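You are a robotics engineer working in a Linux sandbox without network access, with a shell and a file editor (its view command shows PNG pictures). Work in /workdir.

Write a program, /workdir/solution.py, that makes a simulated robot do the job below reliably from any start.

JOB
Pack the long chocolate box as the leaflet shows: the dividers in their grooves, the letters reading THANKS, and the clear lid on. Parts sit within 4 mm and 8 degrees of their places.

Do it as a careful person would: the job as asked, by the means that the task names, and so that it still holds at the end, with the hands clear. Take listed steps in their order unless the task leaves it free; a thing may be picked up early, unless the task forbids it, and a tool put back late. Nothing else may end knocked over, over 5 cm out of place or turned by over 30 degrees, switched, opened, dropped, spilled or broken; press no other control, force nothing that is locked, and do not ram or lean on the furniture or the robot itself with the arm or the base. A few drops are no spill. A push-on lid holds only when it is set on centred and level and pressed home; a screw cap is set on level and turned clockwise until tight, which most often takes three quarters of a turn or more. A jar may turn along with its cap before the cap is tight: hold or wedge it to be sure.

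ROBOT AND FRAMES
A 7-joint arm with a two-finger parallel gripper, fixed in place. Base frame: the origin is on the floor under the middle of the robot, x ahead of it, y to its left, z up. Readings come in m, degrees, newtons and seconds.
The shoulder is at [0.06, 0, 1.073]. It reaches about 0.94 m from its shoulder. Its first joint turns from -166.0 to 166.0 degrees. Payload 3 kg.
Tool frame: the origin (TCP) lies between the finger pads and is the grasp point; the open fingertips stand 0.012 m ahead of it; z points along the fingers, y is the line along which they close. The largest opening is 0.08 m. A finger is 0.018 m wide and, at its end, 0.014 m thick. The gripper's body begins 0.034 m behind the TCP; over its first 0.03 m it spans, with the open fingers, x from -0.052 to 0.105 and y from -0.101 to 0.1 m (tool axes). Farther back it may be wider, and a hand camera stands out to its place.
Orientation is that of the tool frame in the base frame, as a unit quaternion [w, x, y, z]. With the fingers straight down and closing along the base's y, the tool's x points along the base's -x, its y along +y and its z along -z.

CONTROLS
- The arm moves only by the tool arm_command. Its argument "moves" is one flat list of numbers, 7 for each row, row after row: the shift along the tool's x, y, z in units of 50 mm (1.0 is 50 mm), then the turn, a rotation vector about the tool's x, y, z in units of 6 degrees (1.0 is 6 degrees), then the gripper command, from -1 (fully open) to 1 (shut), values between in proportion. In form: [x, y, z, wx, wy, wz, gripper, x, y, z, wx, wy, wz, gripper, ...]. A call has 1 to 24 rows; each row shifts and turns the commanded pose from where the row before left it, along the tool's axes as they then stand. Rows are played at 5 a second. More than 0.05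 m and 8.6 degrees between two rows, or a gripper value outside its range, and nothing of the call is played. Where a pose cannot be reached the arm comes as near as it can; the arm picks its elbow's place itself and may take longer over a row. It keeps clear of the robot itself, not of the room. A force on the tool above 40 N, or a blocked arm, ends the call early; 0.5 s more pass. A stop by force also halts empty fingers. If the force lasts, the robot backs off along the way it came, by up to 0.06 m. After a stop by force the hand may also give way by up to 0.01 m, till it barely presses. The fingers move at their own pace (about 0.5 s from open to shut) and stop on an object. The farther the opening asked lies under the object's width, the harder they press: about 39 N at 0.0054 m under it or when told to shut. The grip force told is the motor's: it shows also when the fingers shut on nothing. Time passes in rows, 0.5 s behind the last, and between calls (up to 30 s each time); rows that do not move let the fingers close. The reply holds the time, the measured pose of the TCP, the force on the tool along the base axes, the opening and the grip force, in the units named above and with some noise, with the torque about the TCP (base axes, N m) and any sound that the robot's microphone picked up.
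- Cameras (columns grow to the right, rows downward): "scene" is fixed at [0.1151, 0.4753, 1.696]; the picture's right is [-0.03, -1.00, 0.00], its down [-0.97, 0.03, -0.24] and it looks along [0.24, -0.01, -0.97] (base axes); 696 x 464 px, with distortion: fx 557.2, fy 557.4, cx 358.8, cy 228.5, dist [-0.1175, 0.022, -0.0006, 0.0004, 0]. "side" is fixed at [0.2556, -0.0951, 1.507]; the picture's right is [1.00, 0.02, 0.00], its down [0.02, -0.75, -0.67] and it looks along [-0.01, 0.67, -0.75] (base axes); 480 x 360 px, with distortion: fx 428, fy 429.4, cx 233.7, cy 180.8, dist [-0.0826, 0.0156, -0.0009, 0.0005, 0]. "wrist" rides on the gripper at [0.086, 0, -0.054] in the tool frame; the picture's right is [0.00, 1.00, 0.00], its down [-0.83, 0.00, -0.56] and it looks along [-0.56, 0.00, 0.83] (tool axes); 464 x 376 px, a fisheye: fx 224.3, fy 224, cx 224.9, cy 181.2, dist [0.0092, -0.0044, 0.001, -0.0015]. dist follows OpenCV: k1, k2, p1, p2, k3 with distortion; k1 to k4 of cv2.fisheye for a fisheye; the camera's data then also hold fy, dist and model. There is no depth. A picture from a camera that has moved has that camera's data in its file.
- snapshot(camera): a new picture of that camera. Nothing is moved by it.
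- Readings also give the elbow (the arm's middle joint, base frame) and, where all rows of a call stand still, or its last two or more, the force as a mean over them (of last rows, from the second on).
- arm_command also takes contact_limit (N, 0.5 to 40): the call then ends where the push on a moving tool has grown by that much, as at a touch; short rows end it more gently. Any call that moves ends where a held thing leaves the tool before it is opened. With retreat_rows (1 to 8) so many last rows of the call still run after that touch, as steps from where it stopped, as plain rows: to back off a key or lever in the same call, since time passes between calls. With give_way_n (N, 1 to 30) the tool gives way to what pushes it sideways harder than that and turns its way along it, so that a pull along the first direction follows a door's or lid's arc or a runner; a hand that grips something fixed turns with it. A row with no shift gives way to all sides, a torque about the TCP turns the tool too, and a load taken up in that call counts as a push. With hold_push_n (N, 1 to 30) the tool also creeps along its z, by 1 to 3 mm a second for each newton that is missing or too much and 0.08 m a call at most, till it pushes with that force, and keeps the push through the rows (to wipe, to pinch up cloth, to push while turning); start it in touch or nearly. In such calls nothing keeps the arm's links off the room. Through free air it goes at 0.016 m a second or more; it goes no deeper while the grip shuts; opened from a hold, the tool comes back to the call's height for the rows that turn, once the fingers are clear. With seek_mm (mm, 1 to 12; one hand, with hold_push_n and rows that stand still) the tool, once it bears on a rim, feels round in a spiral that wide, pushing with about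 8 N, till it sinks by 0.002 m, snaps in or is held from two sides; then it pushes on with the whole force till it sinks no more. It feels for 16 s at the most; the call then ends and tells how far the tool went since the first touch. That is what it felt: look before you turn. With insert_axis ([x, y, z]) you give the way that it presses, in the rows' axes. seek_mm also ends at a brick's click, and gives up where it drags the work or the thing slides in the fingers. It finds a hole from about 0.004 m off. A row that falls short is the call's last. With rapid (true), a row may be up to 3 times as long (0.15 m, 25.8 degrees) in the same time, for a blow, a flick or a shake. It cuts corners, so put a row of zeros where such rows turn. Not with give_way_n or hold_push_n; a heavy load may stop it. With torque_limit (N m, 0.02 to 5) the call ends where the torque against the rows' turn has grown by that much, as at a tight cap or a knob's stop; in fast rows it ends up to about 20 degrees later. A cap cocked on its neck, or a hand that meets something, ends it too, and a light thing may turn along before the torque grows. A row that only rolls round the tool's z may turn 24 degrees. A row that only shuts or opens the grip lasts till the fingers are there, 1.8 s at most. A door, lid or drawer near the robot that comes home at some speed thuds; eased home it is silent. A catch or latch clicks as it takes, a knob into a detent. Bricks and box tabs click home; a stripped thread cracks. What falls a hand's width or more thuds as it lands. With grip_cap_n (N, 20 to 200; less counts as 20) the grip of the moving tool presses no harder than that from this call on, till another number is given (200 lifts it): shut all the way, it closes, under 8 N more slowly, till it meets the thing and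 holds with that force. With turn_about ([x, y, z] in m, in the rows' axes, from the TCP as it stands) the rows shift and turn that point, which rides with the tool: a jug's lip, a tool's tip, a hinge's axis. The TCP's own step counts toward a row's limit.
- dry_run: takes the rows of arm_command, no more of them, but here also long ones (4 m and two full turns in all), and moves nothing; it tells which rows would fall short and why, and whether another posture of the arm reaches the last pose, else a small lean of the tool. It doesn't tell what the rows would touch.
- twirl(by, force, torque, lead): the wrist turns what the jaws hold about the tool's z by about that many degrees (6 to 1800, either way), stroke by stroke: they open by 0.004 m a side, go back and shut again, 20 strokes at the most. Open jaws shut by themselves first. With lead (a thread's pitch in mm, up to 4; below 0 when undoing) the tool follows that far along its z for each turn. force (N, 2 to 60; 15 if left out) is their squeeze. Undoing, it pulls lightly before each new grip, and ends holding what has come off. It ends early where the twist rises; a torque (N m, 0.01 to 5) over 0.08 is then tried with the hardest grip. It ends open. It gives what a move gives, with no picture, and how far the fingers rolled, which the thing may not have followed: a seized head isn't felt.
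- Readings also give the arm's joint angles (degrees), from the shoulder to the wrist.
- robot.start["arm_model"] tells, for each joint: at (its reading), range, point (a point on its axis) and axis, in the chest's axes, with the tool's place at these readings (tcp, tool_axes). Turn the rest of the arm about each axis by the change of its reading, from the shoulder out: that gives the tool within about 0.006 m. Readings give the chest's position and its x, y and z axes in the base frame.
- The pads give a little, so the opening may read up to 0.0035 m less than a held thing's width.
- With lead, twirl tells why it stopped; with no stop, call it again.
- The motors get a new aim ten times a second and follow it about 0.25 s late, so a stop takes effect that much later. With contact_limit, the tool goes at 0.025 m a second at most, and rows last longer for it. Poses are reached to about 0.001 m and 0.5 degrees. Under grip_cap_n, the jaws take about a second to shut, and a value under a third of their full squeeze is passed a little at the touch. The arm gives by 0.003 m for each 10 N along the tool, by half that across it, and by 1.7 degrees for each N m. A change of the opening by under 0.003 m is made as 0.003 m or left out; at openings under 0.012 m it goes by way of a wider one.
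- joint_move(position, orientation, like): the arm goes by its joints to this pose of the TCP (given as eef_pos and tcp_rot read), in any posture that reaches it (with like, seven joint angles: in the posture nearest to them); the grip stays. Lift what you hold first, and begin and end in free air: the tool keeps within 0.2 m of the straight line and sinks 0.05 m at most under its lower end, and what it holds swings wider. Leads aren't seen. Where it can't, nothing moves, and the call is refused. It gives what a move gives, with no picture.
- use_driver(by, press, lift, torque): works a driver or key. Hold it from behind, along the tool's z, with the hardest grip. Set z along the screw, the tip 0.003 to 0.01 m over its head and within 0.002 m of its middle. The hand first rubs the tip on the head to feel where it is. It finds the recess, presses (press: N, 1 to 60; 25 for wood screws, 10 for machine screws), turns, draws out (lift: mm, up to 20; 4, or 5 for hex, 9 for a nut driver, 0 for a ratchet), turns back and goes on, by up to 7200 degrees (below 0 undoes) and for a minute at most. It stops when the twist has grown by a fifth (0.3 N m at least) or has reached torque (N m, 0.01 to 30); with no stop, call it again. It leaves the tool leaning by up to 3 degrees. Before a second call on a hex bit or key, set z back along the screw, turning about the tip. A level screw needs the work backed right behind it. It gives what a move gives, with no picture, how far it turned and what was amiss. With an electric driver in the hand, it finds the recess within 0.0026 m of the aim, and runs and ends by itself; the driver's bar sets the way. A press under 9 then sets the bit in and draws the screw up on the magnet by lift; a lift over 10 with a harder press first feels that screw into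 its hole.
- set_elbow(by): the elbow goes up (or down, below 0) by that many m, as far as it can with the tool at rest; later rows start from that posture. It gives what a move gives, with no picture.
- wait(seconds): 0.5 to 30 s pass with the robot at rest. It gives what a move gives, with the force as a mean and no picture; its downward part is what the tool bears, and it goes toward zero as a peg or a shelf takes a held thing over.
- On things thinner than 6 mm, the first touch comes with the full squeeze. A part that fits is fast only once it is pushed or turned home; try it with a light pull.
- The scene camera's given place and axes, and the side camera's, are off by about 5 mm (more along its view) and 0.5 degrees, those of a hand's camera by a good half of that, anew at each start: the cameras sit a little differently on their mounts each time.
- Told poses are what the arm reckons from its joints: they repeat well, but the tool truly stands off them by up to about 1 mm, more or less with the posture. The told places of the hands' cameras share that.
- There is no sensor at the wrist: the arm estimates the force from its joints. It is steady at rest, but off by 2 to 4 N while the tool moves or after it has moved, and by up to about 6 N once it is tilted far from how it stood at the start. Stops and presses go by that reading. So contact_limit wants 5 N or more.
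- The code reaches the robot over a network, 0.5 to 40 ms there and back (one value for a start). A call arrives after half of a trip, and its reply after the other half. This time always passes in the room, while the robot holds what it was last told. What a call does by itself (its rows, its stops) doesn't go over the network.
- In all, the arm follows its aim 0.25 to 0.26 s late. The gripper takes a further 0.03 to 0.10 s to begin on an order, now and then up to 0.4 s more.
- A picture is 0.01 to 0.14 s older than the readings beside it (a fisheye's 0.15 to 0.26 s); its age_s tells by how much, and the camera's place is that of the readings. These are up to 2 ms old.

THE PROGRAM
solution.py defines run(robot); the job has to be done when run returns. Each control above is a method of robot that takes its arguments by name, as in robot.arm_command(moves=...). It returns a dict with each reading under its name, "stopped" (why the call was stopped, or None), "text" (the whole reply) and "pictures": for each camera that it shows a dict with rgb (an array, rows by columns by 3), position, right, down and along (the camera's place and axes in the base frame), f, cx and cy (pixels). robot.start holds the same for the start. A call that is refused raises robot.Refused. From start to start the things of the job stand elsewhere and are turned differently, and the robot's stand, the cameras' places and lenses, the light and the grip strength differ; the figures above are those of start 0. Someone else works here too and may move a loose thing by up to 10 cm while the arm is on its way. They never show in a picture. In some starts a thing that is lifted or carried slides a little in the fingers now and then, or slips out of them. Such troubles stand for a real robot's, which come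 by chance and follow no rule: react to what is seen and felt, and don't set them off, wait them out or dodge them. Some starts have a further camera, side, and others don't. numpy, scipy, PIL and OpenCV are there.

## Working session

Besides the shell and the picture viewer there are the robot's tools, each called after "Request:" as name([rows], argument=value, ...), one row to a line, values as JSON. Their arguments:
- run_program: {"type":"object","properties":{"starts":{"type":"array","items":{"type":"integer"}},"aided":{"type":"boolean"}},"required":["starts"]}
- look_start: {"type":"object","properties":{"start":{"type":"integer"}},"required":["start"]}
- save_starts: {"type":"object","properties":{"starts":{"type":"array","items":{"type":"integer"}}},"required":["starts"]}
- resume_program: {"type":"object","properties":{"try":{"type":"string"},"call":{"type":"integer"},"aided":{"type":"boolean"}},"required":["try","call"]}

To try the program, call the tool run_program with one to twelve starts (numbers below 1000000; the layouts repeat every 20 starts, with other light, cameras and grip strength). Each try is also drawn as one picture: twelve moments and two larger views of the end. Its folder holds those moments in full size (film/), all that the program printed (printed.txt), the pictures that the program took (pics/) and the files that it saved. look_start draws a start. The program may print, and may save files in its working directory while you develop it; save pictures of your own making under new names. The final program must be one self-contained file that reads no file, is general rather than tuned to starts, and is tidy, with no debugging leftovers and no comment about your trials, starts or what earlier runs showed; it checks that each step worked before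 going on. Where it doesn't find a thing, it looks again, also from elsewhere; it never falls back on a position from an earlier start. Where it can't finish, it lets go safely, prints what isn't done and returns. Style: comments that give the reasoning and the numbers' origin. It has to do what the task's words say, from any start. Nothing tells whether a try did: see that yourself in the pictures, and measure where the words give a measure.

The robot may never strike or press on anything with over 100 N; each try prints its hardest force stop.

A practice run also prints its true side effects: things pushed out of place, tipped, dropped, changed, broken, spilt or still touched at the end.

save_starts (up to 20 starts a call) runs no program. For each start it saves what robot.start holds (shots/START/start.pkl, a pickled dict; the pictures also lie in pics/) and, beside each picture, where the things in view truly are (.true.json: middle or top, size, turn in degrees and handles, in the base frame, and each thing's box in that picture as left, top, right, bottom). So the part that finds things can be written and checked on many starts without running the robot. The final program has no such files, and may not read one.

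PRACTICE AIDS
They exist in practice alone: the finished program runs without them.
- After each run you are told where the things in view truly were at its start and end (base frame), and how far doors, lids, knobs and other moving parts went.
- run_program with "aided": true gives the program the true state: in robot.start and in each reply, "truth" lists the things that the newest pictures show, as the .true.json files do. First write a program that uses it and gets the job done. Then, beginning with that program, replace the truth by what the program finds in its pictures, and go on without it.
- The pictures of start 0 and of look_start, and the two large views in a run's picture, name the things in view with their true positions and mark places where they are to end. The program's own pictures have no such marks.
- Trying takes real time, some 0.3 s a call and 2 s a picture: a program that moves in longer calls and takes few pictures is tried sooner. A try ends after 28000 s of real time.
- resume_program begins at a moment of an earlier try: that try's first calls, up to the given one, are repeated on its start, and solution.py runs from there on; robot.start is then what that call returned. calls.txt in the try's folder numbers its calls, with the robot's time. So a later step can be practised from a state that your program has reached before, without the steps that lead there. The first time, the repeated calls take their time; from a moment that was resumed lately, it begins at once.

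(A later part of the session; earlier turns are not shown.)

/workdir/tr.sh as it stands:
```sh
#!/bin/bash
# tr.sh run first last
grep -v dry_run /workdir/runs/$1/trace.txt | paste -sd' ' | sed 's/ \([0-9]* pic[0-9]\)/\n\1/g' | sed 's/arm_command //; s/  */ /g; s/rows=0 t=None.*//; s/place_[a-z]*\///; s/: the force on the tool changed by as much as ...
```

Request:
run_program(starts=[212,213,214,215,216,217,218,219,223,224,229,231])

```text
start 212: the program ran to its end; ended at 560 s after 415 calls; force stops 0; side effects: none; picture: runs/034_start212/film.png
truly, at the start (base frame, m): long chocolate box middle [0.073, 0.728, 0.729], turned 55.0 degrees; card divider middle [0.17, 0.562, 0.743], turned -50.0 degrees; card divider middle [0.198, 0.585, 0.743], turned -50.0 degrees; card divider middle [0.225, 0.608, 0.743], turned -50.0 degrees; card divider middle [0.253, 0.631, 0.743], turned -50.0 degrees; card divider middle [0.28, 0.654, 0.743], turned -50.0 degrees; pink letter chocolate middle [0.385, 0.306, 0.737], turned 157.0 degrees; yellow letter chocolate middle [0.4, 0.242, 0.732], turned -116.0 degrees; green letter chocolate middle [0.649, 0.468, 0.732], turned -34.0 degrees; blue letter chocolate middle [0.406, 0.398, 0.732], turned -84.0 degrees; orange letter chocolate middle [0.31, 0.55, 0.732], turned -122.0 degrees; purple letter chocolate middle [0.361, 0.438, 0.732], turned -47.0 degrees; clear chocolate box lid middle [0.442, 0.612, 0.736], turned -45.0 degrees; divider rack middle [0.225, 0.608, 0.729], turned -50.0 degrees
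truly, at the end (base frame, m): long chocolate box middle [0.076, 0.731, 0.729], turned 53.0 degrees; card divider middle [0.118, 0.788, 0.737], turned -36.0 degrees; card divider middle [0.096, 0.76, 0.737], turned -37.0 degrees; card divider middle [0.075, 0.731, 0.737], turned -37.0 degrees; card divider middle [0.054, 0.703, 0.737], turned -37.0 degrees; card divider middle [0.032, 0.674, 0.737], turned -37.0 degrees; pink letter chocolate middle [0.13, 0.803, 0.736], turned -126.0 degrees; yellow letter chocolate middle [0.108, 0.773, 0.736], turned -127.0 degrees; green letter chocolate middle [0.087, 0.745, 0.736], turned -126.0 degrees; blue letter chocolate middle [0.065, 0.717, 0.736], turned -127.0 degrees; orange letter chocolate middle [0.043, 0.688, 0.736], turned -127.0 degrees; purple letter chocolate middle [0.023, 0.661, 0.736], turned 54.0 degrees; clear chocolate box lid middle [0.076, 0.731, 0.74], turned 53.0 degrees; divider rack middle [0.225, 0.607, 0.729], turned -50.0 degrees; peach wrapping sheet middle [-0.28, 0.562, 0.62], its own corners [[-0.456, 0.562, 0.62], [-0.279, 0.385, 0.62], [-0.103, 0.562, 0.62], [-0.28, 0.739, 0.62]], 100% lying open
truly, parts that move: top small-parts cabinet drawer slides from 0 (shut) to 315 (open) mm: 0 at the start, 0 to 0 on the way, 0 at the end
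Trouble: the A is not to be seen.
The box is packed.

start 213: the program ran to its end; ended at 265 s after 220 calls; force stops 0; side effects: none; picture: runs/034_start213/film.png
truly, at the start (base frame, m): long chocolate box middle [0.288, 0.37, 0.729], turned -121.0 degrees; card divider middle [0.106, 0.584, 0.743], turned -8.0 degrees; card divider middle [0.111, 0.62, 0.743], turned -8.0 degrees; card divider middle [0.116, 0.656, 0.743], turned -8.0 degrees; card divider middle [0.121, 0.691, 0.743], turned -8.0 degrees; card divider middle [0.127, 0.727, 0.743], turned -8.0 degrees; pink letter chocolate middle [0.206, 0.437, 0.732], turned 16.0 degrees; yellow letter chocolate middle [0.483, 0.401, 0.74], turned -105.0 degrees; green letter chocolate middle [0.298, 0.202, 0.732], turned 27.0 degrees; blue letter chocolate middle [0.626, 0.438, 0.732], turned -83.0 degrees; orange letter chocolate middle [0.365, 0.183, 0.732], turned 58.0 degrees; purple letter chocolate middle [0.212, 0.51, 0.732], turned 18.0 degrees; clear chocolate box lid middle [0.348, 0.552, 0.736], turned -49.0 degrees; setting board middle [0.451, 0.3, 0.724], turned -46.0 degrees; sealed wafer carton middle [0.754, 0.095, 0.791], turned -59.0 degrees
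truly, at the end (base frame, m): long chocolate box middle [0.284, 0.373, 0.729], turned -120.0 degrees; card divider middle [0.319, 0.434, 0.737], turned -31.0 degrees; card divider middle [0.3, 0.404, 0.744], turned -31.0 degrees; card divider middle [0.116, 0.654, 0.743], turned -8.0 degrees; card divider middle [0.121, 0.69, 0.743], turned -8.0 degrees; card divider middle [0.127, 0.725, 0.743], turned -8.0 degrees; pink letter chocolate middle [0.206, 0.437, 0.732], turned 16.0 degrees; yellow letter chocolate middle [0.483, 0.401, 0.74], turned -105.0 degrees; green letter chocolate middle [0.298, 0.202, 0.732], turned 27.0 degrees; blue letter chocolate middle [0.626, 0.438, 0.732], turned -83.0 degrees; orange letter chocolate middle [0.365, 0.183, 0.732], turned 58.0 degrees; purple letter chocolate middle [0.212, 0.51, 0.732], turned 18.0 degrees; clear chocolate box lid middle [0.348, 0.552, 0.736], turned -49.0 degrees; setting board middle [0.451, 0.3, 0.724], turned -46.0 degrees; chocolate leaflet middle [0.462, 0.655, 0.853], turned -46.0 degrees; divider rack middle [0.116, 0.654, 0.729], turned -8.0 degrees
Trouble: the part slipped out of the fingers.
Trouble: the part slipped out of the fingers.
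Trouble: the fingers did not get the divider.
Trouble: there is no free way to set the divider down.
Trouble: there is no free way to set the divider down.
Trouble: there is no free way to set the divider down.
Trouble: there is no free way to set the divider down.
Trouble: there is no free way to set the divider down.
Trouble: there is no free way to set the divider down.
Trouble: there is no free way to set the divider down.
Trouble: there is no free way to set the divider down.
Not done: divider 2, divider 3, divider 4, divider 5, the letter T, the letter H, the letter A, the letter N, the letter K, the letter S, the lid.

start 214: the program ran to its end; ended at 491 s after 388 calls; force stops 0; side effects: none; picture: runs/034_start214/film.png
truly, at the start (base frame, m): long chocolate box middle [0.32, 0.639, 0.729], turned 123.0 degrees; card divider middle [0.103, 0.727, 0.743], turned -57.0 degrees; card divider middle [0.133, 0.747, 0.743], turned -57.0 degrees; card divider middle [0.163, 0.767, 0.743], turned -57.0 degrees; card divider middle [0.193, 0.786, 0.743], turned -57.0 degrees; card divider middle [0.223, 0.806, 0.743], turned -57.0 degrees; pink letter chocolate middle [0.611, 0.508, 0.732], turned 105.0 degrees; yellow letter chocolate middle [0.192, 0.58, 0.732], turned 107.0 degrees; green letter chocolate middle [0.39, 0.399, 0.739], turned -14.0 degrees; blue letter chocolate middle [0.25, 0.484, 0.732], turned -56.0 degrees; orange letter chocolate middle [0.304, 0.422, 0.732], turned -168.0 degrees; purple letter chocolate middle [0.475, 0.561, 0.732], turned -2.0 degrees; clear chocolate box lid middle [0.428, 0.698, 0.736], turned -46.0 degrees
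truly, at the end (base frame, m): long chocolate box middle [0.318, 0.637, 0.729], turned 124.0 degrees; card divider middle [0.278, 0.696, 0.737], turned -146.0 degrees; card divider middle [0.298, 0.667, 0.737], turned -146.0 degrees; card divider middle [0.318, 0.637, 0.737], turned -146.0 degrees; card divider middle [0.338, 0.607, 0.737], turned -146.0 degrees; card divider middle [0.358, 0.578, 0.737], turned -147.0 degrees; pink letter chocolate middle [0.269, 0.711, 0.736], turned -56.0 degrees; yellow letter chocolate middle [0.288, 0.682, 0.736], turned 124.0 degrees; green letter chocolate middle [0.308, 0.651, 0.736], turned -56.0 degrees; blue letter chocolate middle [0.327, 0.622, 0.736], turned -57.0 degrees; orange letter chocolate middle [0.348, 0.593, 0.736], turned -56.0 degrees; purple letter chocolate middle [0.369, 0.563, 0.736], turned -57.0 degrees; clear chocolate box lid middle [0.317, 0.637, 0.74], turned -56.0 degrees; divider rack middle [0.16, 0.764, 0.729], turned -56.0 degrees; setting board middle [0.502, 0.439, 0.724], turned -45.0 degrees; chocolate leaflet middle [0.51, 0.82, 0.853], turned -44.0 degrees
truly, parts that move: top small-parts cabinet drawer slides from 0 (shut) to 315 (open) mm: 0 at the start, 0 to 0 on the way, 0 at the end
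Trouble: the arm fell short.
Trouble: the arm fell short.
The box is packed.

start 215: the program ran to its end; ended at 2624 s after 35771 calls; force stops 2, the hardest at 68 N; side effects: none; picture: runs/034_start215/film.png
truly, at the start (base frame, m): long chocolate box middle [0.297, 0.354, 0.729], turned 139.0 degrees; card divider middle [0.144, 0.644, 0.743], turned -32.0 degrees; card divider middle [0.162, 0.675, 0.743], turned -32.0 degrees; card divider middle [0.181, 0.706, 0.743], turned -32.0 degrees; card divider middle [0.2, 0.736, 0.743], turned -32.0 degrees; card divider middle [0.219, 0.767, 0.743], turned -32.0 degrees; pink letter chocolate middle [0.35, 0.494, 0.732], turned 130.0 degrees; yellow letter chocolate middle [0.349, 0.57, 0.732], turned 109.0 degrees; green letter chocolate middle [0.249, 0.516, 0.732], turned 123.0 degrees; blue letter chocolate middle [0.251, 0.601, 0.732], turned -30.0 degrees; orange letter chocolate middle [0.168, 0.527, 0.732], turned 174.0 degrees; purple letter chocolate middle [0.529, 0.424, 0.74], turned -137.0 degrees; clear chocolate box lid middle [0.411, 0.639, 0.736], turned -42.0 degrees
truly, at the end (base frame, m): long chocolate box middle [0.175, 0.75, 0.745], turned 59.0 degrees; card divider middle [0.213, 0.811, 0.746], turned 148.0 degrees; card divider middle [0.195, 0.78, 0.749], turned 148.0 degrees; card divider middle [0.177, 0.75, 0.752], turned 148.0 degrees; card divider middle [0.159, 0.719, 0.755], turned 148.0 degrees; card divider middle [0.15, 0.805, 0.743], turned -10.0 degrees; pink letter chocolate middle [0.35, 0.494, 0.732], turned 130.0 degrees; yellow letter chocolate middle [0.349, 0.57, 0.732], turned 109.0 degrees; green letter chocolate middle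 [0.249, 0.516, 0.732], turned 123.0 degrees; blue letter chocolate middle [0.251, 0.601, 0.732], turned -30.0 degrees; orange letter chocolate middle [0.168, 0.527, 0.732], turned 174.0 degrees; purple letter chocolate middle [0.587, 0.45, 0.74], turned -128.0 degrees; clear chocolate box lid middle [0.411, 0.639, 0.736], turned -42.0 degrees; setting board middle [0.556, 0.412, 0.724], turned -33.0 degrees; sealed wafer carton middle [0.79, 0.201, 0.791], turned -59.0 degrees; chocolate leaflet middle [0.506, 0.757, 0.853], turned -45.0 degrees
truly, parts that move: top small-parts cabinet drawer slides from 0 (shut) to 315 (open) mm: 0 at the start, 0 to 0 on the way, 0 at the end
Trouble: the part slipped out of the fingers.
Trouble: the fingers met something on the way to the divider.
Trouble: the fingers did not get the divider.
Trouble: the fingers did not get the divider.
Trouble: the arm stopped: stopped in row 2: the force on the tool passed its limit at 68 N (the readings are from after the stop); the commanded pose is now the measured one.
Trouble: the part slipped out of the fingers.
Trouble: the arm stopped: stopped in row 17: the force on the tool passed its limit at 56 N (the readings are from after the stop); the commanded pose is now the measured one.
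Trouble: the fallen divider is not to be seen.
Trouble: the fallen divider is not to be seen.
Trouble: the fallen divider is not to be seen.
Not done: divider 4, divider 5, the letter T, the letter H, the letter A, the letter N, the letter K, the letter S, the lid.

start 216: the program ran to its end; ended at 482 s after 377 calls; force stops 0; side effects: none; picture: runs/034_start216/film.png
truly, at the start (base frame, m): long chocolate box middle [0.401, -0.257, 0.729], turned -136.0 degrees; card divider middle [0.458, 0.023, 0.743], turned -144.0 degrees; card divider middle [0.479, -0.006, 0.743], turned -144.0 degrees; card divider middle [0.5, -0.035, 0.743], turned -144.0 degrees; card divider middle [0.521, -0.064, 0.743], turned -144.0 degrees; card divider middle [0.542, -0.094, 0.743], turned -144.0 degrees; pink letter chocolate middle [0.176, -0.271, 0.732], turned -7.0 degrees; yellow letter chocolate middle [0.321, -0.239, 0.732], turned -98.0 degrees; green letter chocolate middle [0.226, -0.228, 0.732], turned -35.0 degrees; blue letter chocolate middle [0.347, -0.518, 0.732], turned 13.0 degrees; orange letter chocolate middle [0.403, -0.352, 0.732], turned 140.0 degrees; purple letter chocolate middle [0.334, -0.125, 0.732], turned -16.0 degrees; clear chocolate box lid middle [0.505, -0.334, 0.736], turned -134.0 degrees; divider rack middle [0.5, -0.035, 0.729], turned -144.0 degrees; chocolate leaflet middle [0.593, -0.471, 0.853], turned -135.0 degrees
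truly, at the end (base frame, m): long chocolate box middle [0.404, -0.262, 0.729], turned -135.0 degrees; card divider middle [0.455, -0.212, 0.737], turned 135.0 degrees; card divider middle [0.43, -0.237, 0.737], turned 134.0 degrees; card divider middle [0.379, -0.287, 0.737], turned 136.0 degrees; card divider middle [0.354, -0.313, 0.737], turned 135.0 degrees; pink letter chocolate middle [0.467, -0.2, 0.736], turned -135.0 degrees; yellow letter chocolate middle [0.442, -0.224, 0.736], turned -135.0 degrees; green letter chocolate middle [0.416, -0.25, 0.736], turned -134.0 degrees; blue letter chocolate middle [0.392, -0.276, 0.736], turned 45.0 degrees; orange letter chocolate middle [0.366, -0.3, 0.736], turned -135.0 degrees; purple letter chocolate middle [0.342, -0.325, 0.736], turned 45.0 degrees; clear chocolate box lid middle [0.405, -0.262, 0.74], turned -135.0 degrees; setting board middle [0.262, -0.396, 0.724], turned -135.0 degrees; divider rack middle [0.498, -0.033, 0.729], turned -144.0 degrees; chocolate leaflet middle [0.593, -0.471, 0.853], turned -135.0 degrees
truly, parts that move: top small-parts cabinet drawer slides from 0 (shut) to 315 (open) mm: 0 at the start, 0 to 0 on the way, 0 at the end
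The box is packed.

start 217: the program ran to its end; ended at 494 s after 399 calls; force stops 0; side effects: none; picture: runs/034_start217/film.png
truly, at the start (base frame, m): long chocolate box middle [0.375, 0.427, 0.729], turned 52.0 degrees; card divider middle [0.158, 0.615, 0.743], turned -77.0 degrees; card divider middle [0.193, 0.624, 0.743], turned -77.0 degrees; card divider middle [0.228, 0.632, 0.743], turned -77.0 degrees; card divider middle [0.263, 0.64, 0.743], turned -77.0 degrees; card divider middle [0.298, 0.649, 0.743], turned -77.0 degrees; pink letter chocolate middle [0.472, 0.329, 0.74], turned 0.0 degrees; yellow letter chocolate middle [0.435, 0.232, 0.732], turned 124.0 degrees; green letter chocolate middle [0.36, 0.539, 0.732], turned 117.0 degrees; blue letter chocolate middle [0.664, 0.439, 0.732], turned -121.0 degrees; orange letter chocolate middle [0.611, 0.47, 0.732], turned -17.0 degrees; purple letter chocolate middle [0.267, 0.489, 0.732], turned -144.0 degrees; clear chocolate box lid middle [0.442, 0.612, 0.736], turned -45.0 degrees; setting board middle [0.502, 0.368, 0.724], turned -45.0 degrees; sealed wafer carton middle [0.825, 0.165, 0.791], turned -59.0 degrees
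truly, at the end (base frame, m): long chocolate box middle [0.374, 0.428, 0.729], turned 51.0 degrees; card divider middle [0.419, 0.483, 0.737], turned -40.0 degrees; card divider middle [0.397, 0.455, 0.737], turned -39.0 degrees; card divider middle [0.374, 0.428, 0.737], turned -39.0 degrees; card divider middle [0.351, 0.4, 0.737], turned -39.0 degrees; card divider middle [0.329, 0.373, 0.737], turned -39.0 degrees; pink letter chocolate middle [0.43, 0.497, 0.736], turned -130.0 degrees; yellow letter chocolate middle [0.407, 0.469, 0.736], turned 51.0 degrees; green letter chocolate middle [0.385, 0.442, 0.736], turned -129.0 degrees; blue letter chocolate middle [0.362, 0.414, 0.736], turned -129.0 degrees; orange letter chocolate middle [0.34, 0.386, 0.736], turned -130.0 degrees; purple letter chocolate middle [0.318, 0.36, 0.736], turned -129.0 degrees; clear chocolate box lid middle [0.374, 0.429, 0.74], turned -129.0 degrees; divider rack middle [0.228, 0.631, 0.729], turned -76.0 degrees; setting board middle [0.502, 0.368, 0.724], turned -45.0 degrees; chocolate leaflet middle [0.565, 0.707, 0.853], turned -45.0 degrees
Trouble: the part slipped out of the fingers.
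The box is packed.

start 218: the program ran to its end; ended at 572 s after 430 calls; force stops 0; side effects: none; picture: runs/034_start218/film.png
truly, at the start (base frame, m): long chocolate box middle [0.331, 0.426, 0.729], turned -160.0 degrees; card divider middle [0.135, 0.627, 0.743], turned -33.0 degrees; card divider middle [0.155, 0.657, 0.743], turned -33.0 degrees; card divider middle [0.175, 0.688, 0.743], turned -33.0 degrees; card divider middle [0.194, 0.718, 0.743], turned -33.0 degrees; card divider middle [0.214, 0.748, 0.743], turned -33.0 degrees; pink letter chocolate middle [0.253, 0.291, 0.732], turned -20.0 degrees; yellow letter chocolate middle [0.63, 0.448, 0.732], turned 160.0 degrees; green letter chocolate middle [0.368, 0.217, 0.732], turned -112.0 degrees; blue letter chocolate middle [0.191, 0.46, 0.732], turned 106.0 degrees; orange letter chocolate middle [0.593, 0.409, 0.732], turned -129.0 degrees; purple letter chocolate middle [0.476, 0.231, 0.737], turned -44.0 degrees; clear chocolate box lid middle [0.407, 0.576, 0.736], turned -45.0 degrees; setting board middle [0.467, 0.332, 0.724], turned -45.0 degrees; chocolate leaflet middle [0.503, 0.686, 0.853], turned -47.0 degrees
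truly, at the end (base frame, m): long chocolate box middle [0.334, 0.427, 0.729], turned -159.0 degrees; card divider middle [0.267, 0.402, 0.737], turned -69.0 degrees; card divider middle [0.3, 0.414, 0.737], turned -69.0 degrees; card divider middle [0.334, 0.427, 0.737], turned -69.0 degrees; card divider middle [0.367, 0.44, 0.737], turned -68.0 degrees; card divider middle [0.4, 0.453, 0.737], turned -69.0 degrees; pink letter chocolate middle [0.251, 0.396, 0.736], turned 21.0 degrees; yellow letter chocolate middle [0.284, 0.408, 0.736], turned 21.0 degrees; green letter chocolate middle [0.317, 0.421, 0.736], turned 21.0 degrees; blue letter chocolate middle [0.35, 0.433, 0.736], turned 21.0 degrees; orange letter chocolate middle [0.383, 0.446, 0.736], turned 21.0 degrees; purple letter chocolate middle [0.416, 0.46, 0.736], turned 21.0 degrees; clear chocolate box lid middle [0.333, 0.427, 0.74], turned 21.0 degrees; setting board middle [0.467, 0.332, 0.724], turned -45.0 degrees; divider rack middle [0.175, 0.687, 0.729], turned -33.0 degrees; chocolate leaflet middle [0.503, 0.686, 0.853], turned -47.0 degrees
Trouble: the S did not go in.
Trouble: the S did not go in.
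The box is packed.

start 219: the program ran to its end; ended at 464 s after 363 calls; force stops 0; side effects: none; picture: runs/034_start219/film.png
truly, at the start (base frame, m): long chocolate box middle [0.507, 0.18, 0.729], turned -90.0 degrees; card divider middle [0.494, 0.387, 0.743], turned -96.0 degrees; card divider middle [0.53, 0.383, 0.743], turned -96.0 degrees; card divider middle [0.565, 0.379, 0.743], turned -96.0 degrees; card divider middle [0.601, 0.375, 0.743], turned -96.0 degrees; card divider middle [0.637, 0.371, 0.743], turned -96.0 degrees; pink letter chocolate middle [0.435, 0.057, 0.732], turned 101.0 degrees; yellow letter chocolate middle [0.427, 0.254, 0.732], turned 167.0 degrees; green letter chocolate middle [0.639, -0.129, 0.739], turned -136.0 degrees; blue letter chocolate middle [0.612, 0.27, 0.732], turned 36.0 degrees; orange letter chocolate middle [0.588, 0.127, 0.732], turned -164.0 degrees; purple letter chocolate middle [0.583, 0.061, 0.732], turned -176.0 degrees; clear chocolate box lid middle [0.693, 0.173, 0.736], turned -90.0 degrees
truly, at the end (base frame, m): long chocolate box middle [0.512, 0.179, 0.729], turned -89.0 degrees; card divider middle [0.511, 0.25, 0.737], turned -179.0 degrees; card divider middle [0.511, 0.215, 0.737], turned -179.0 degrees; card divider middle [0.512, 0.178, 0.737], turned -179.0 degrees; card divider middle [0.513, 0.143, 0.737], turned -179.0 degrees; card divider middle [0.514, 0.107, 0.737], turned -179.0 degrees; pink letter chocolate middle [0.511, 0.267, 0.736], turned -89.0 degrees; yellow letter chocolate middle [0.511, 0.232, 0.736], turned 91.0 degrees; green letter chocolate middle [0.512, 0.196, 0.736], turned -89.0 degrees; blue letter chocolate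 middle [0.513, 0.161, 0.736], turned 92.0 degrees; orange letter chocolate middle [0.514, 0.126, 0.736], turned -89.0 degrees; purple letter chocolate middle [0.514, 0.09, 0.736], turned -88.0 degrees; clear chocolate box lid middle [0.512, 0.179, 0.74], turned -89.0 degrees; divider rack middle [0.566, 0.379, 0.729], turned -96.0 degrees; setting board middle [0.55, -0.062, 0.724], turned -87.0 degrees; chocolate leaflet middle [0.843, 0.158, 0.853], turned -91.0 degrees
truly, parts that move: top small-parts cabinet drawer slides from 0 (shut) to 315 (open) mm: 0 at the start, 0 to 0 on the way, 0 at the end
Trouble: the K is not to be seen.
The box is packed.

start 223: the program ran to its end; ended at 523 s after 395 calls; force stops 0; side effects: none; picture: runs/034_start223/film.png
truly, at the start (base frame, m): long chocolate box middle [0.333, 0.165, 0.729], turned -87.0 degrees; card divider middle [0.28, 0.33, 0.743], turned -86.0 degrees; card divider middle [0.315, 0.332, 0.743], turned -86.0 degrees; card divider middle [0.351, 0.335, 0.743], turned -86.0 degrees; card divider middle [0.387, 0.337, 0.743], turned -86.0 degrees; card divider middle [0.423, 0.339, 0.743], turned -86.0 degrees; pink letter chocolate middle [0.396, -0.18, 0.736], turned 174.0 degrees; yellow letter chocolate middle [0.36, -0.017, 0.736], turned -90.0 degrees; green letter chocolate middle [0.424, 0.069, 0.732], turned -21.0 degrees; blue letter chocolate middle [0.456, 0.006, 0.732], turned -167.0 degrees; orange letter chocolate middle [0.291, -0.025, 0.732], turned -74.0 degrees; purple letter chocolate middle [0.262, 0.029, 0.732], turned 77.0 degrees; clear chocolate box lid middle [0.55, 0.151, 0.736], turned -87.0 degrees; divider rack middle [0.351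, 0.335, 0.729], turned -86.0 degrees; chocolate leaflet middle [0.699, 0.12, 0.853], turned -90.0 degrees
truly, at the end (base frame, m): long chocolate box middle [0.345, 0.163, 0.729], turned -85.0 degrees; card divider middle [0.339, 0.234, 0.737], turned -175.0 degrees; card divider middle [0.342, 0.199, 0.737], turned -175.0 degrees; card divider middle [0.345, 0.163, 0.737], turned -175.0 degrees; card divider middle [0.348, 0.128, 0.737], turned -175.0 degrees; card divider middle [0.351, 0.092, 0.737], turned -175.0 degrees; pink letter chocolate middle [0.336, 0.251, 0.736], turned -86.0 degrees; yellow letter chocolate middle [0.34, 0.217, 0.736], turned -84.0 degrees; green letter chocolate middle [0.344, 0.182, 0.736], turned -85.0 degrees; blue letter chocolate middle [0.347, 0.145, 0.736], turned -85.0 degrees; orange letter chocolate middle [0.349, 0.111, 0.736], turned -85.0 degrees; purple letter chocolate middle [0.353, 0.075, 0.736], turned -85.0 degrees; clear chocolate box lid middle [0.345, 0.164, 0.74], turned -85.0 degrees; divider rack middle [0.351, 0.335, 0.729], turned -86.0 degrees; chocolate leaflet middle [0.699, 0.12, 0.853], turned -90.0 degrees; setting board middle [0.429, -0.102, 0.724], turned -93.0 degrees
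truly, parts that move: top small-parts cabinet drawer slides from 0 (shut) to 315 (open) mm: 0 at the start, 0 to 0 on the way, 0 at the end
The box is packed.

start 224: the program ran to its end; ended at 514 s after 397 calls; force stops 0; side effects: none; picture: runs/034_start224/film.png
truly, at the start (base frame, m): long chocolate box middle [0.419, 0.15, 0.729], turned -42.0 degrees; card divider middle [0.391, 0.324, 0.743], turned -92.0 degrees; card divider middle [0.427, 0.323, 0.743], turned -92.0 degrees; card divider middle [0.463, 0.322, 0.743], turned -92.0 degrees; card divider middle [0.499, 0.32, 0.743], turned -92.0 degrees; card divider middle [0.535, 0.319, 0.743], turned -92.0 degrees; pink letter chocolate middle [0.522, -0.034, 0.732], turned -86.0 degrees; yellow letter chocolate middle [0.396, -0.227, 0.737], turned 162.0 degrees; green letter chocolate middle [0.33, -0.177, 0.732], turned -90.0 degrees; blue letter chocolate middle [0.595, -0.068, 0.732], turned 64.0 degrees; orange letter chocolate middle [0.409, 0.013, 0.732], turned 148.0 degrees; purple letter chocolate middle [0.446, -0.111, 0.74], turned -152.0 degrees; clear chocolate box lid middle [0.589, 0.09, 0.736], turned -90.0 degrees; chocolate leaflet middle [0.745, 0.056, 0.853], turned -92.0 degrees; divider rack middle [0.463, 0.322, 0.729], turned -92.0 degrees; setting board middle [0.465, -0.145, 0.724], turned -90.0 degrees
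truly, at the end (base frame, m): long chocolate box middle [0.423, 0.153, 0.729], turned -42.0 degrees; card divider middle [0.369, 0.201, 0.737], turned -131.0 degrees; card divider middle [0.396, 0.176, 0.737], turned -132.0 degrees; card divider middle [0.423, 0.153, 0.737], turned -132.0 degrees; card divider middle [0.449, 0.13, 0.737], turned -131.0 degrees; card divider middle [0.476, 0.106, 0.737], turned -132.0 degrees; pink letter chocolate middle [0.357, 0.212, 0.736], turned -41.0 degrees; yellow letter chocolate middle [0.382, 0.189, 0.736], turned -41.0 degrees; green letter chocolate middle [0.409, 0.165, 0.736], turned -41.0 degrees; blue letter chocolate middle [0.436, 0.142, 0.736], turned 138.0 degrees; orange letter chocolate middle [0.463, 0.117, 0.736], turned -41.0 degrees; purple letter chocolate middle [0.489, 0.095, 0.736], turned -42.0 degrees; clear chocolate box lid middle [0.422, 0.153, 0.74], turned -41.0 degrees; divider rack middle [0.463, 0.322, 0.729], turned -92.0 degrees; chocolate leaflet middle [0.745, 0.056, 0.853], turned -92.0 degrees; setting board middle [0.465, -0.145, 0.724], turned -90.0 degrees
truly, parts that move: top small-parts cabinet drawer slides from 0 (shut) to 315 (open) mm: 0 at the start, 0 to 0 on the way, 0 at the end
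Trouble: the fingers met something on the way to the lid.
The box is packed.

start 229: the program ran to its end; ended at 619 s after 483 calls; force stops 0; side effects: none; picture: runs/034_start229/film.png
truly, at the start (base frame, m): long chocolate box middle [0.255, 0.561, 0.729], turned -51.0 degrees; card divider middle [0.021, 0.622, 0.743], turned -61.0 degrees; card divider middle [0.052, 0.639, 0.743], turned -61.0 degrees; card divider middle [0.084, 0.656, 0.743], turned -61.0 degrees; card divider middle [0.116, 0.674, 0.743], turned -61.0 degrees; card divider middle [0.147, 0.691, 0.743], turned -61.0 degrees; pink letter chocolate middle [0.631, 0.561, 0.732], turned 57.0 degrees; yellow letter chocolate middle [0.151, 0.459, 0.732], turned -134.0 degrees; green letter chocolate middle [0.484, 0.472, 0.74], turned 132.0 degrees; blue letter chocolate middle [0.277, 0.319, 0.732], turned 69.0 degrees; orange letter chocolate middle [0.231, 0.389, 0.732], turned 27.0 degrees; purple letter chocolate middle [0.441, 0.443, 0.74], turned 95.0 degrees; clear chocolate box lid middle [0.315, 0.629, 0.736], turned -40.0 degrees; setting board middle [0.452, 0.377, 0.724], turned -52.0 degrees; divider rack middle [0.084, 0.656, 0.729], turned -61.0 degrees; chocolate leaflet middle [0.406, 0.766, 0.853], turned -49.0 degrees
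truly, at the end (base frame, m): long chocolate box middle [0.258, 0.561, 0.729], turned -50.0 degrees; card divider middle [0.213, 0.616, 0.737], turned -140.0 degrees; card divider middle [0.235, 0.588, 0.737], turned -141.0 degrees; card divider middle [0.281, 0.533, 0.737], turned -140.0 degrees; card divider middle [0.303, 0.506, 0.737], turned -141.0 degrees; pink letter chocolate middle [0.202, 0.629, 0.736], turned -50.0 degrees; yellow letter chocolate middle [0.224, 0.602, 0.736], turned -50.0 degrees; green letter chocolate middle [0.247, 0.574, 0.736], turned -50.0 degrees; blue letter chocolate middle [0.269, 0.547, 0.736], turned 130.0 degrees; orange letter chocolate middle [0.291, 0.519, 0.736], turned -50.0 degrees; purple letter chocolate middle [0.314, 0.492, 0.736], turned 130.0 degrees; clear chocolate box lid middle [0.257, 0.561, 0.74], turned -50.0 degrees; divider rack middle [0.085, 0.657, 0.729], turned -61.0 degrees; setting board middle [0.452, 0.377, 0.724], turned -52.0 degrees; chocolate leaflet middle [0.406, 0.766, 0.853], turned -49.0 degrees
truly, parts that move: top small-parts cabinet drawer slides from 0 (shut) to 315 (open) mm: 0 at the start, 0 to 0 on the way, 0 at the end
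Trouble: the part slipped out of the fingers.
Trouble: the part slipped out of the fingers.
Trouble: the part slipped out of the fingers.
The box is packed.

start 231: the program ran to its end; ended at 478 s after 368 calls; force stops 0; side effects: none; picture: runs/034_start231/film.png
truly, at the start (base frame, m): long chocolate box middle [0.29, 0.528, 0.729], turned -44.0 degrees; card divider middle [0.059, 0.622, 0.743], turned -43.0 degrees; card divider middle [0.084, 0.649, 0.743], turned -43.0 degrees; card divider middle [0.108, 0.675, 0.743], turned -43.0 degrees; card divider middle [0.133, 0.701, 0.743], turned -43.0 degrees; card divider middle [0.158, 0.727, 0.743], turned -43.0 degrees; pink letter chocolate middle [0.5, 0.456, 0.74], turned -106.0 degrees; yellow letter chocolate middle [0.331, 0.333, 0.736], turned 139.0 degrees; green letter chocolate middle [0.276, 0.369, 0.732], turned -172.0 degrees; blue letter chocolate middle [0.13, 0.488, 0.732], turned 33.0 degrees; orange letter chocolate middle [0.519, 0.385, 0.74], turned 117.0 degrees; purple letter chocolate middle [0.182, 0.413, 0.732], turned 10.0 degrees; clear chocolate box lid middle [0.325, 0.624, 0.736], turned -42.0 degrees; divider rack middle [0.108, 0.675, 0.729], turned -43.0 degrees
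truly, at the end (base frame, m): long chocolate box middle [0.292, 0.53, 0.729], turned -43.0 degrees; card divider middle [0.239, 0.579, 0.737], turned -133.0 degrees; card divider middle [0.266, 0.555, 0.737], turned -133.0 degrees; card divider middle [0.292, 0.53, 0.737], turned -133.0 degrees; card divider middle [0.317, 0.506, 0.737], turned -133.0 degrees; card divider middle [0.343, 0.481, 0.737], turned -133.0 degrees; pink letter chocolate middle [0.227, 0.591, 0.736], turned -43.0 degrees; yellow letter chocolate middle [0.253, 0.566, 0.736], turned 136.0 degrees; green letter chocolate middle [0.279, 0.542, 0.736], turned -43.0 degrees; blue letter chocolate middle [0.305, 0.517, 0.736], turned -43.0 degrees; orange letter chocolate middle [0.331, 0.494, 0.736], turned -44.0 degrees; purple letter chocolate middle [0.357, 0.469, 0.736], turned -43.0 degrees; clear chocolate box lid middle [0.291, 0.53, 0.74], turned -43.0 degrees; setting board middle [0.449, 0.373, 0.724], turned -51.0 degrees; divider rack middle [0.106, 0.673, 0.729], turned -43.0 degrees; chocolate leaflet middle [0.402, 0.782, 0.853], turned -44.0 degrees
truly, parts that move: top small-parts cabinet drawer slides from 0 (shut) to 315 (open) mm: 0 at the start, 0 to 0 on the way, 0 at the end
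The box is packed.
```

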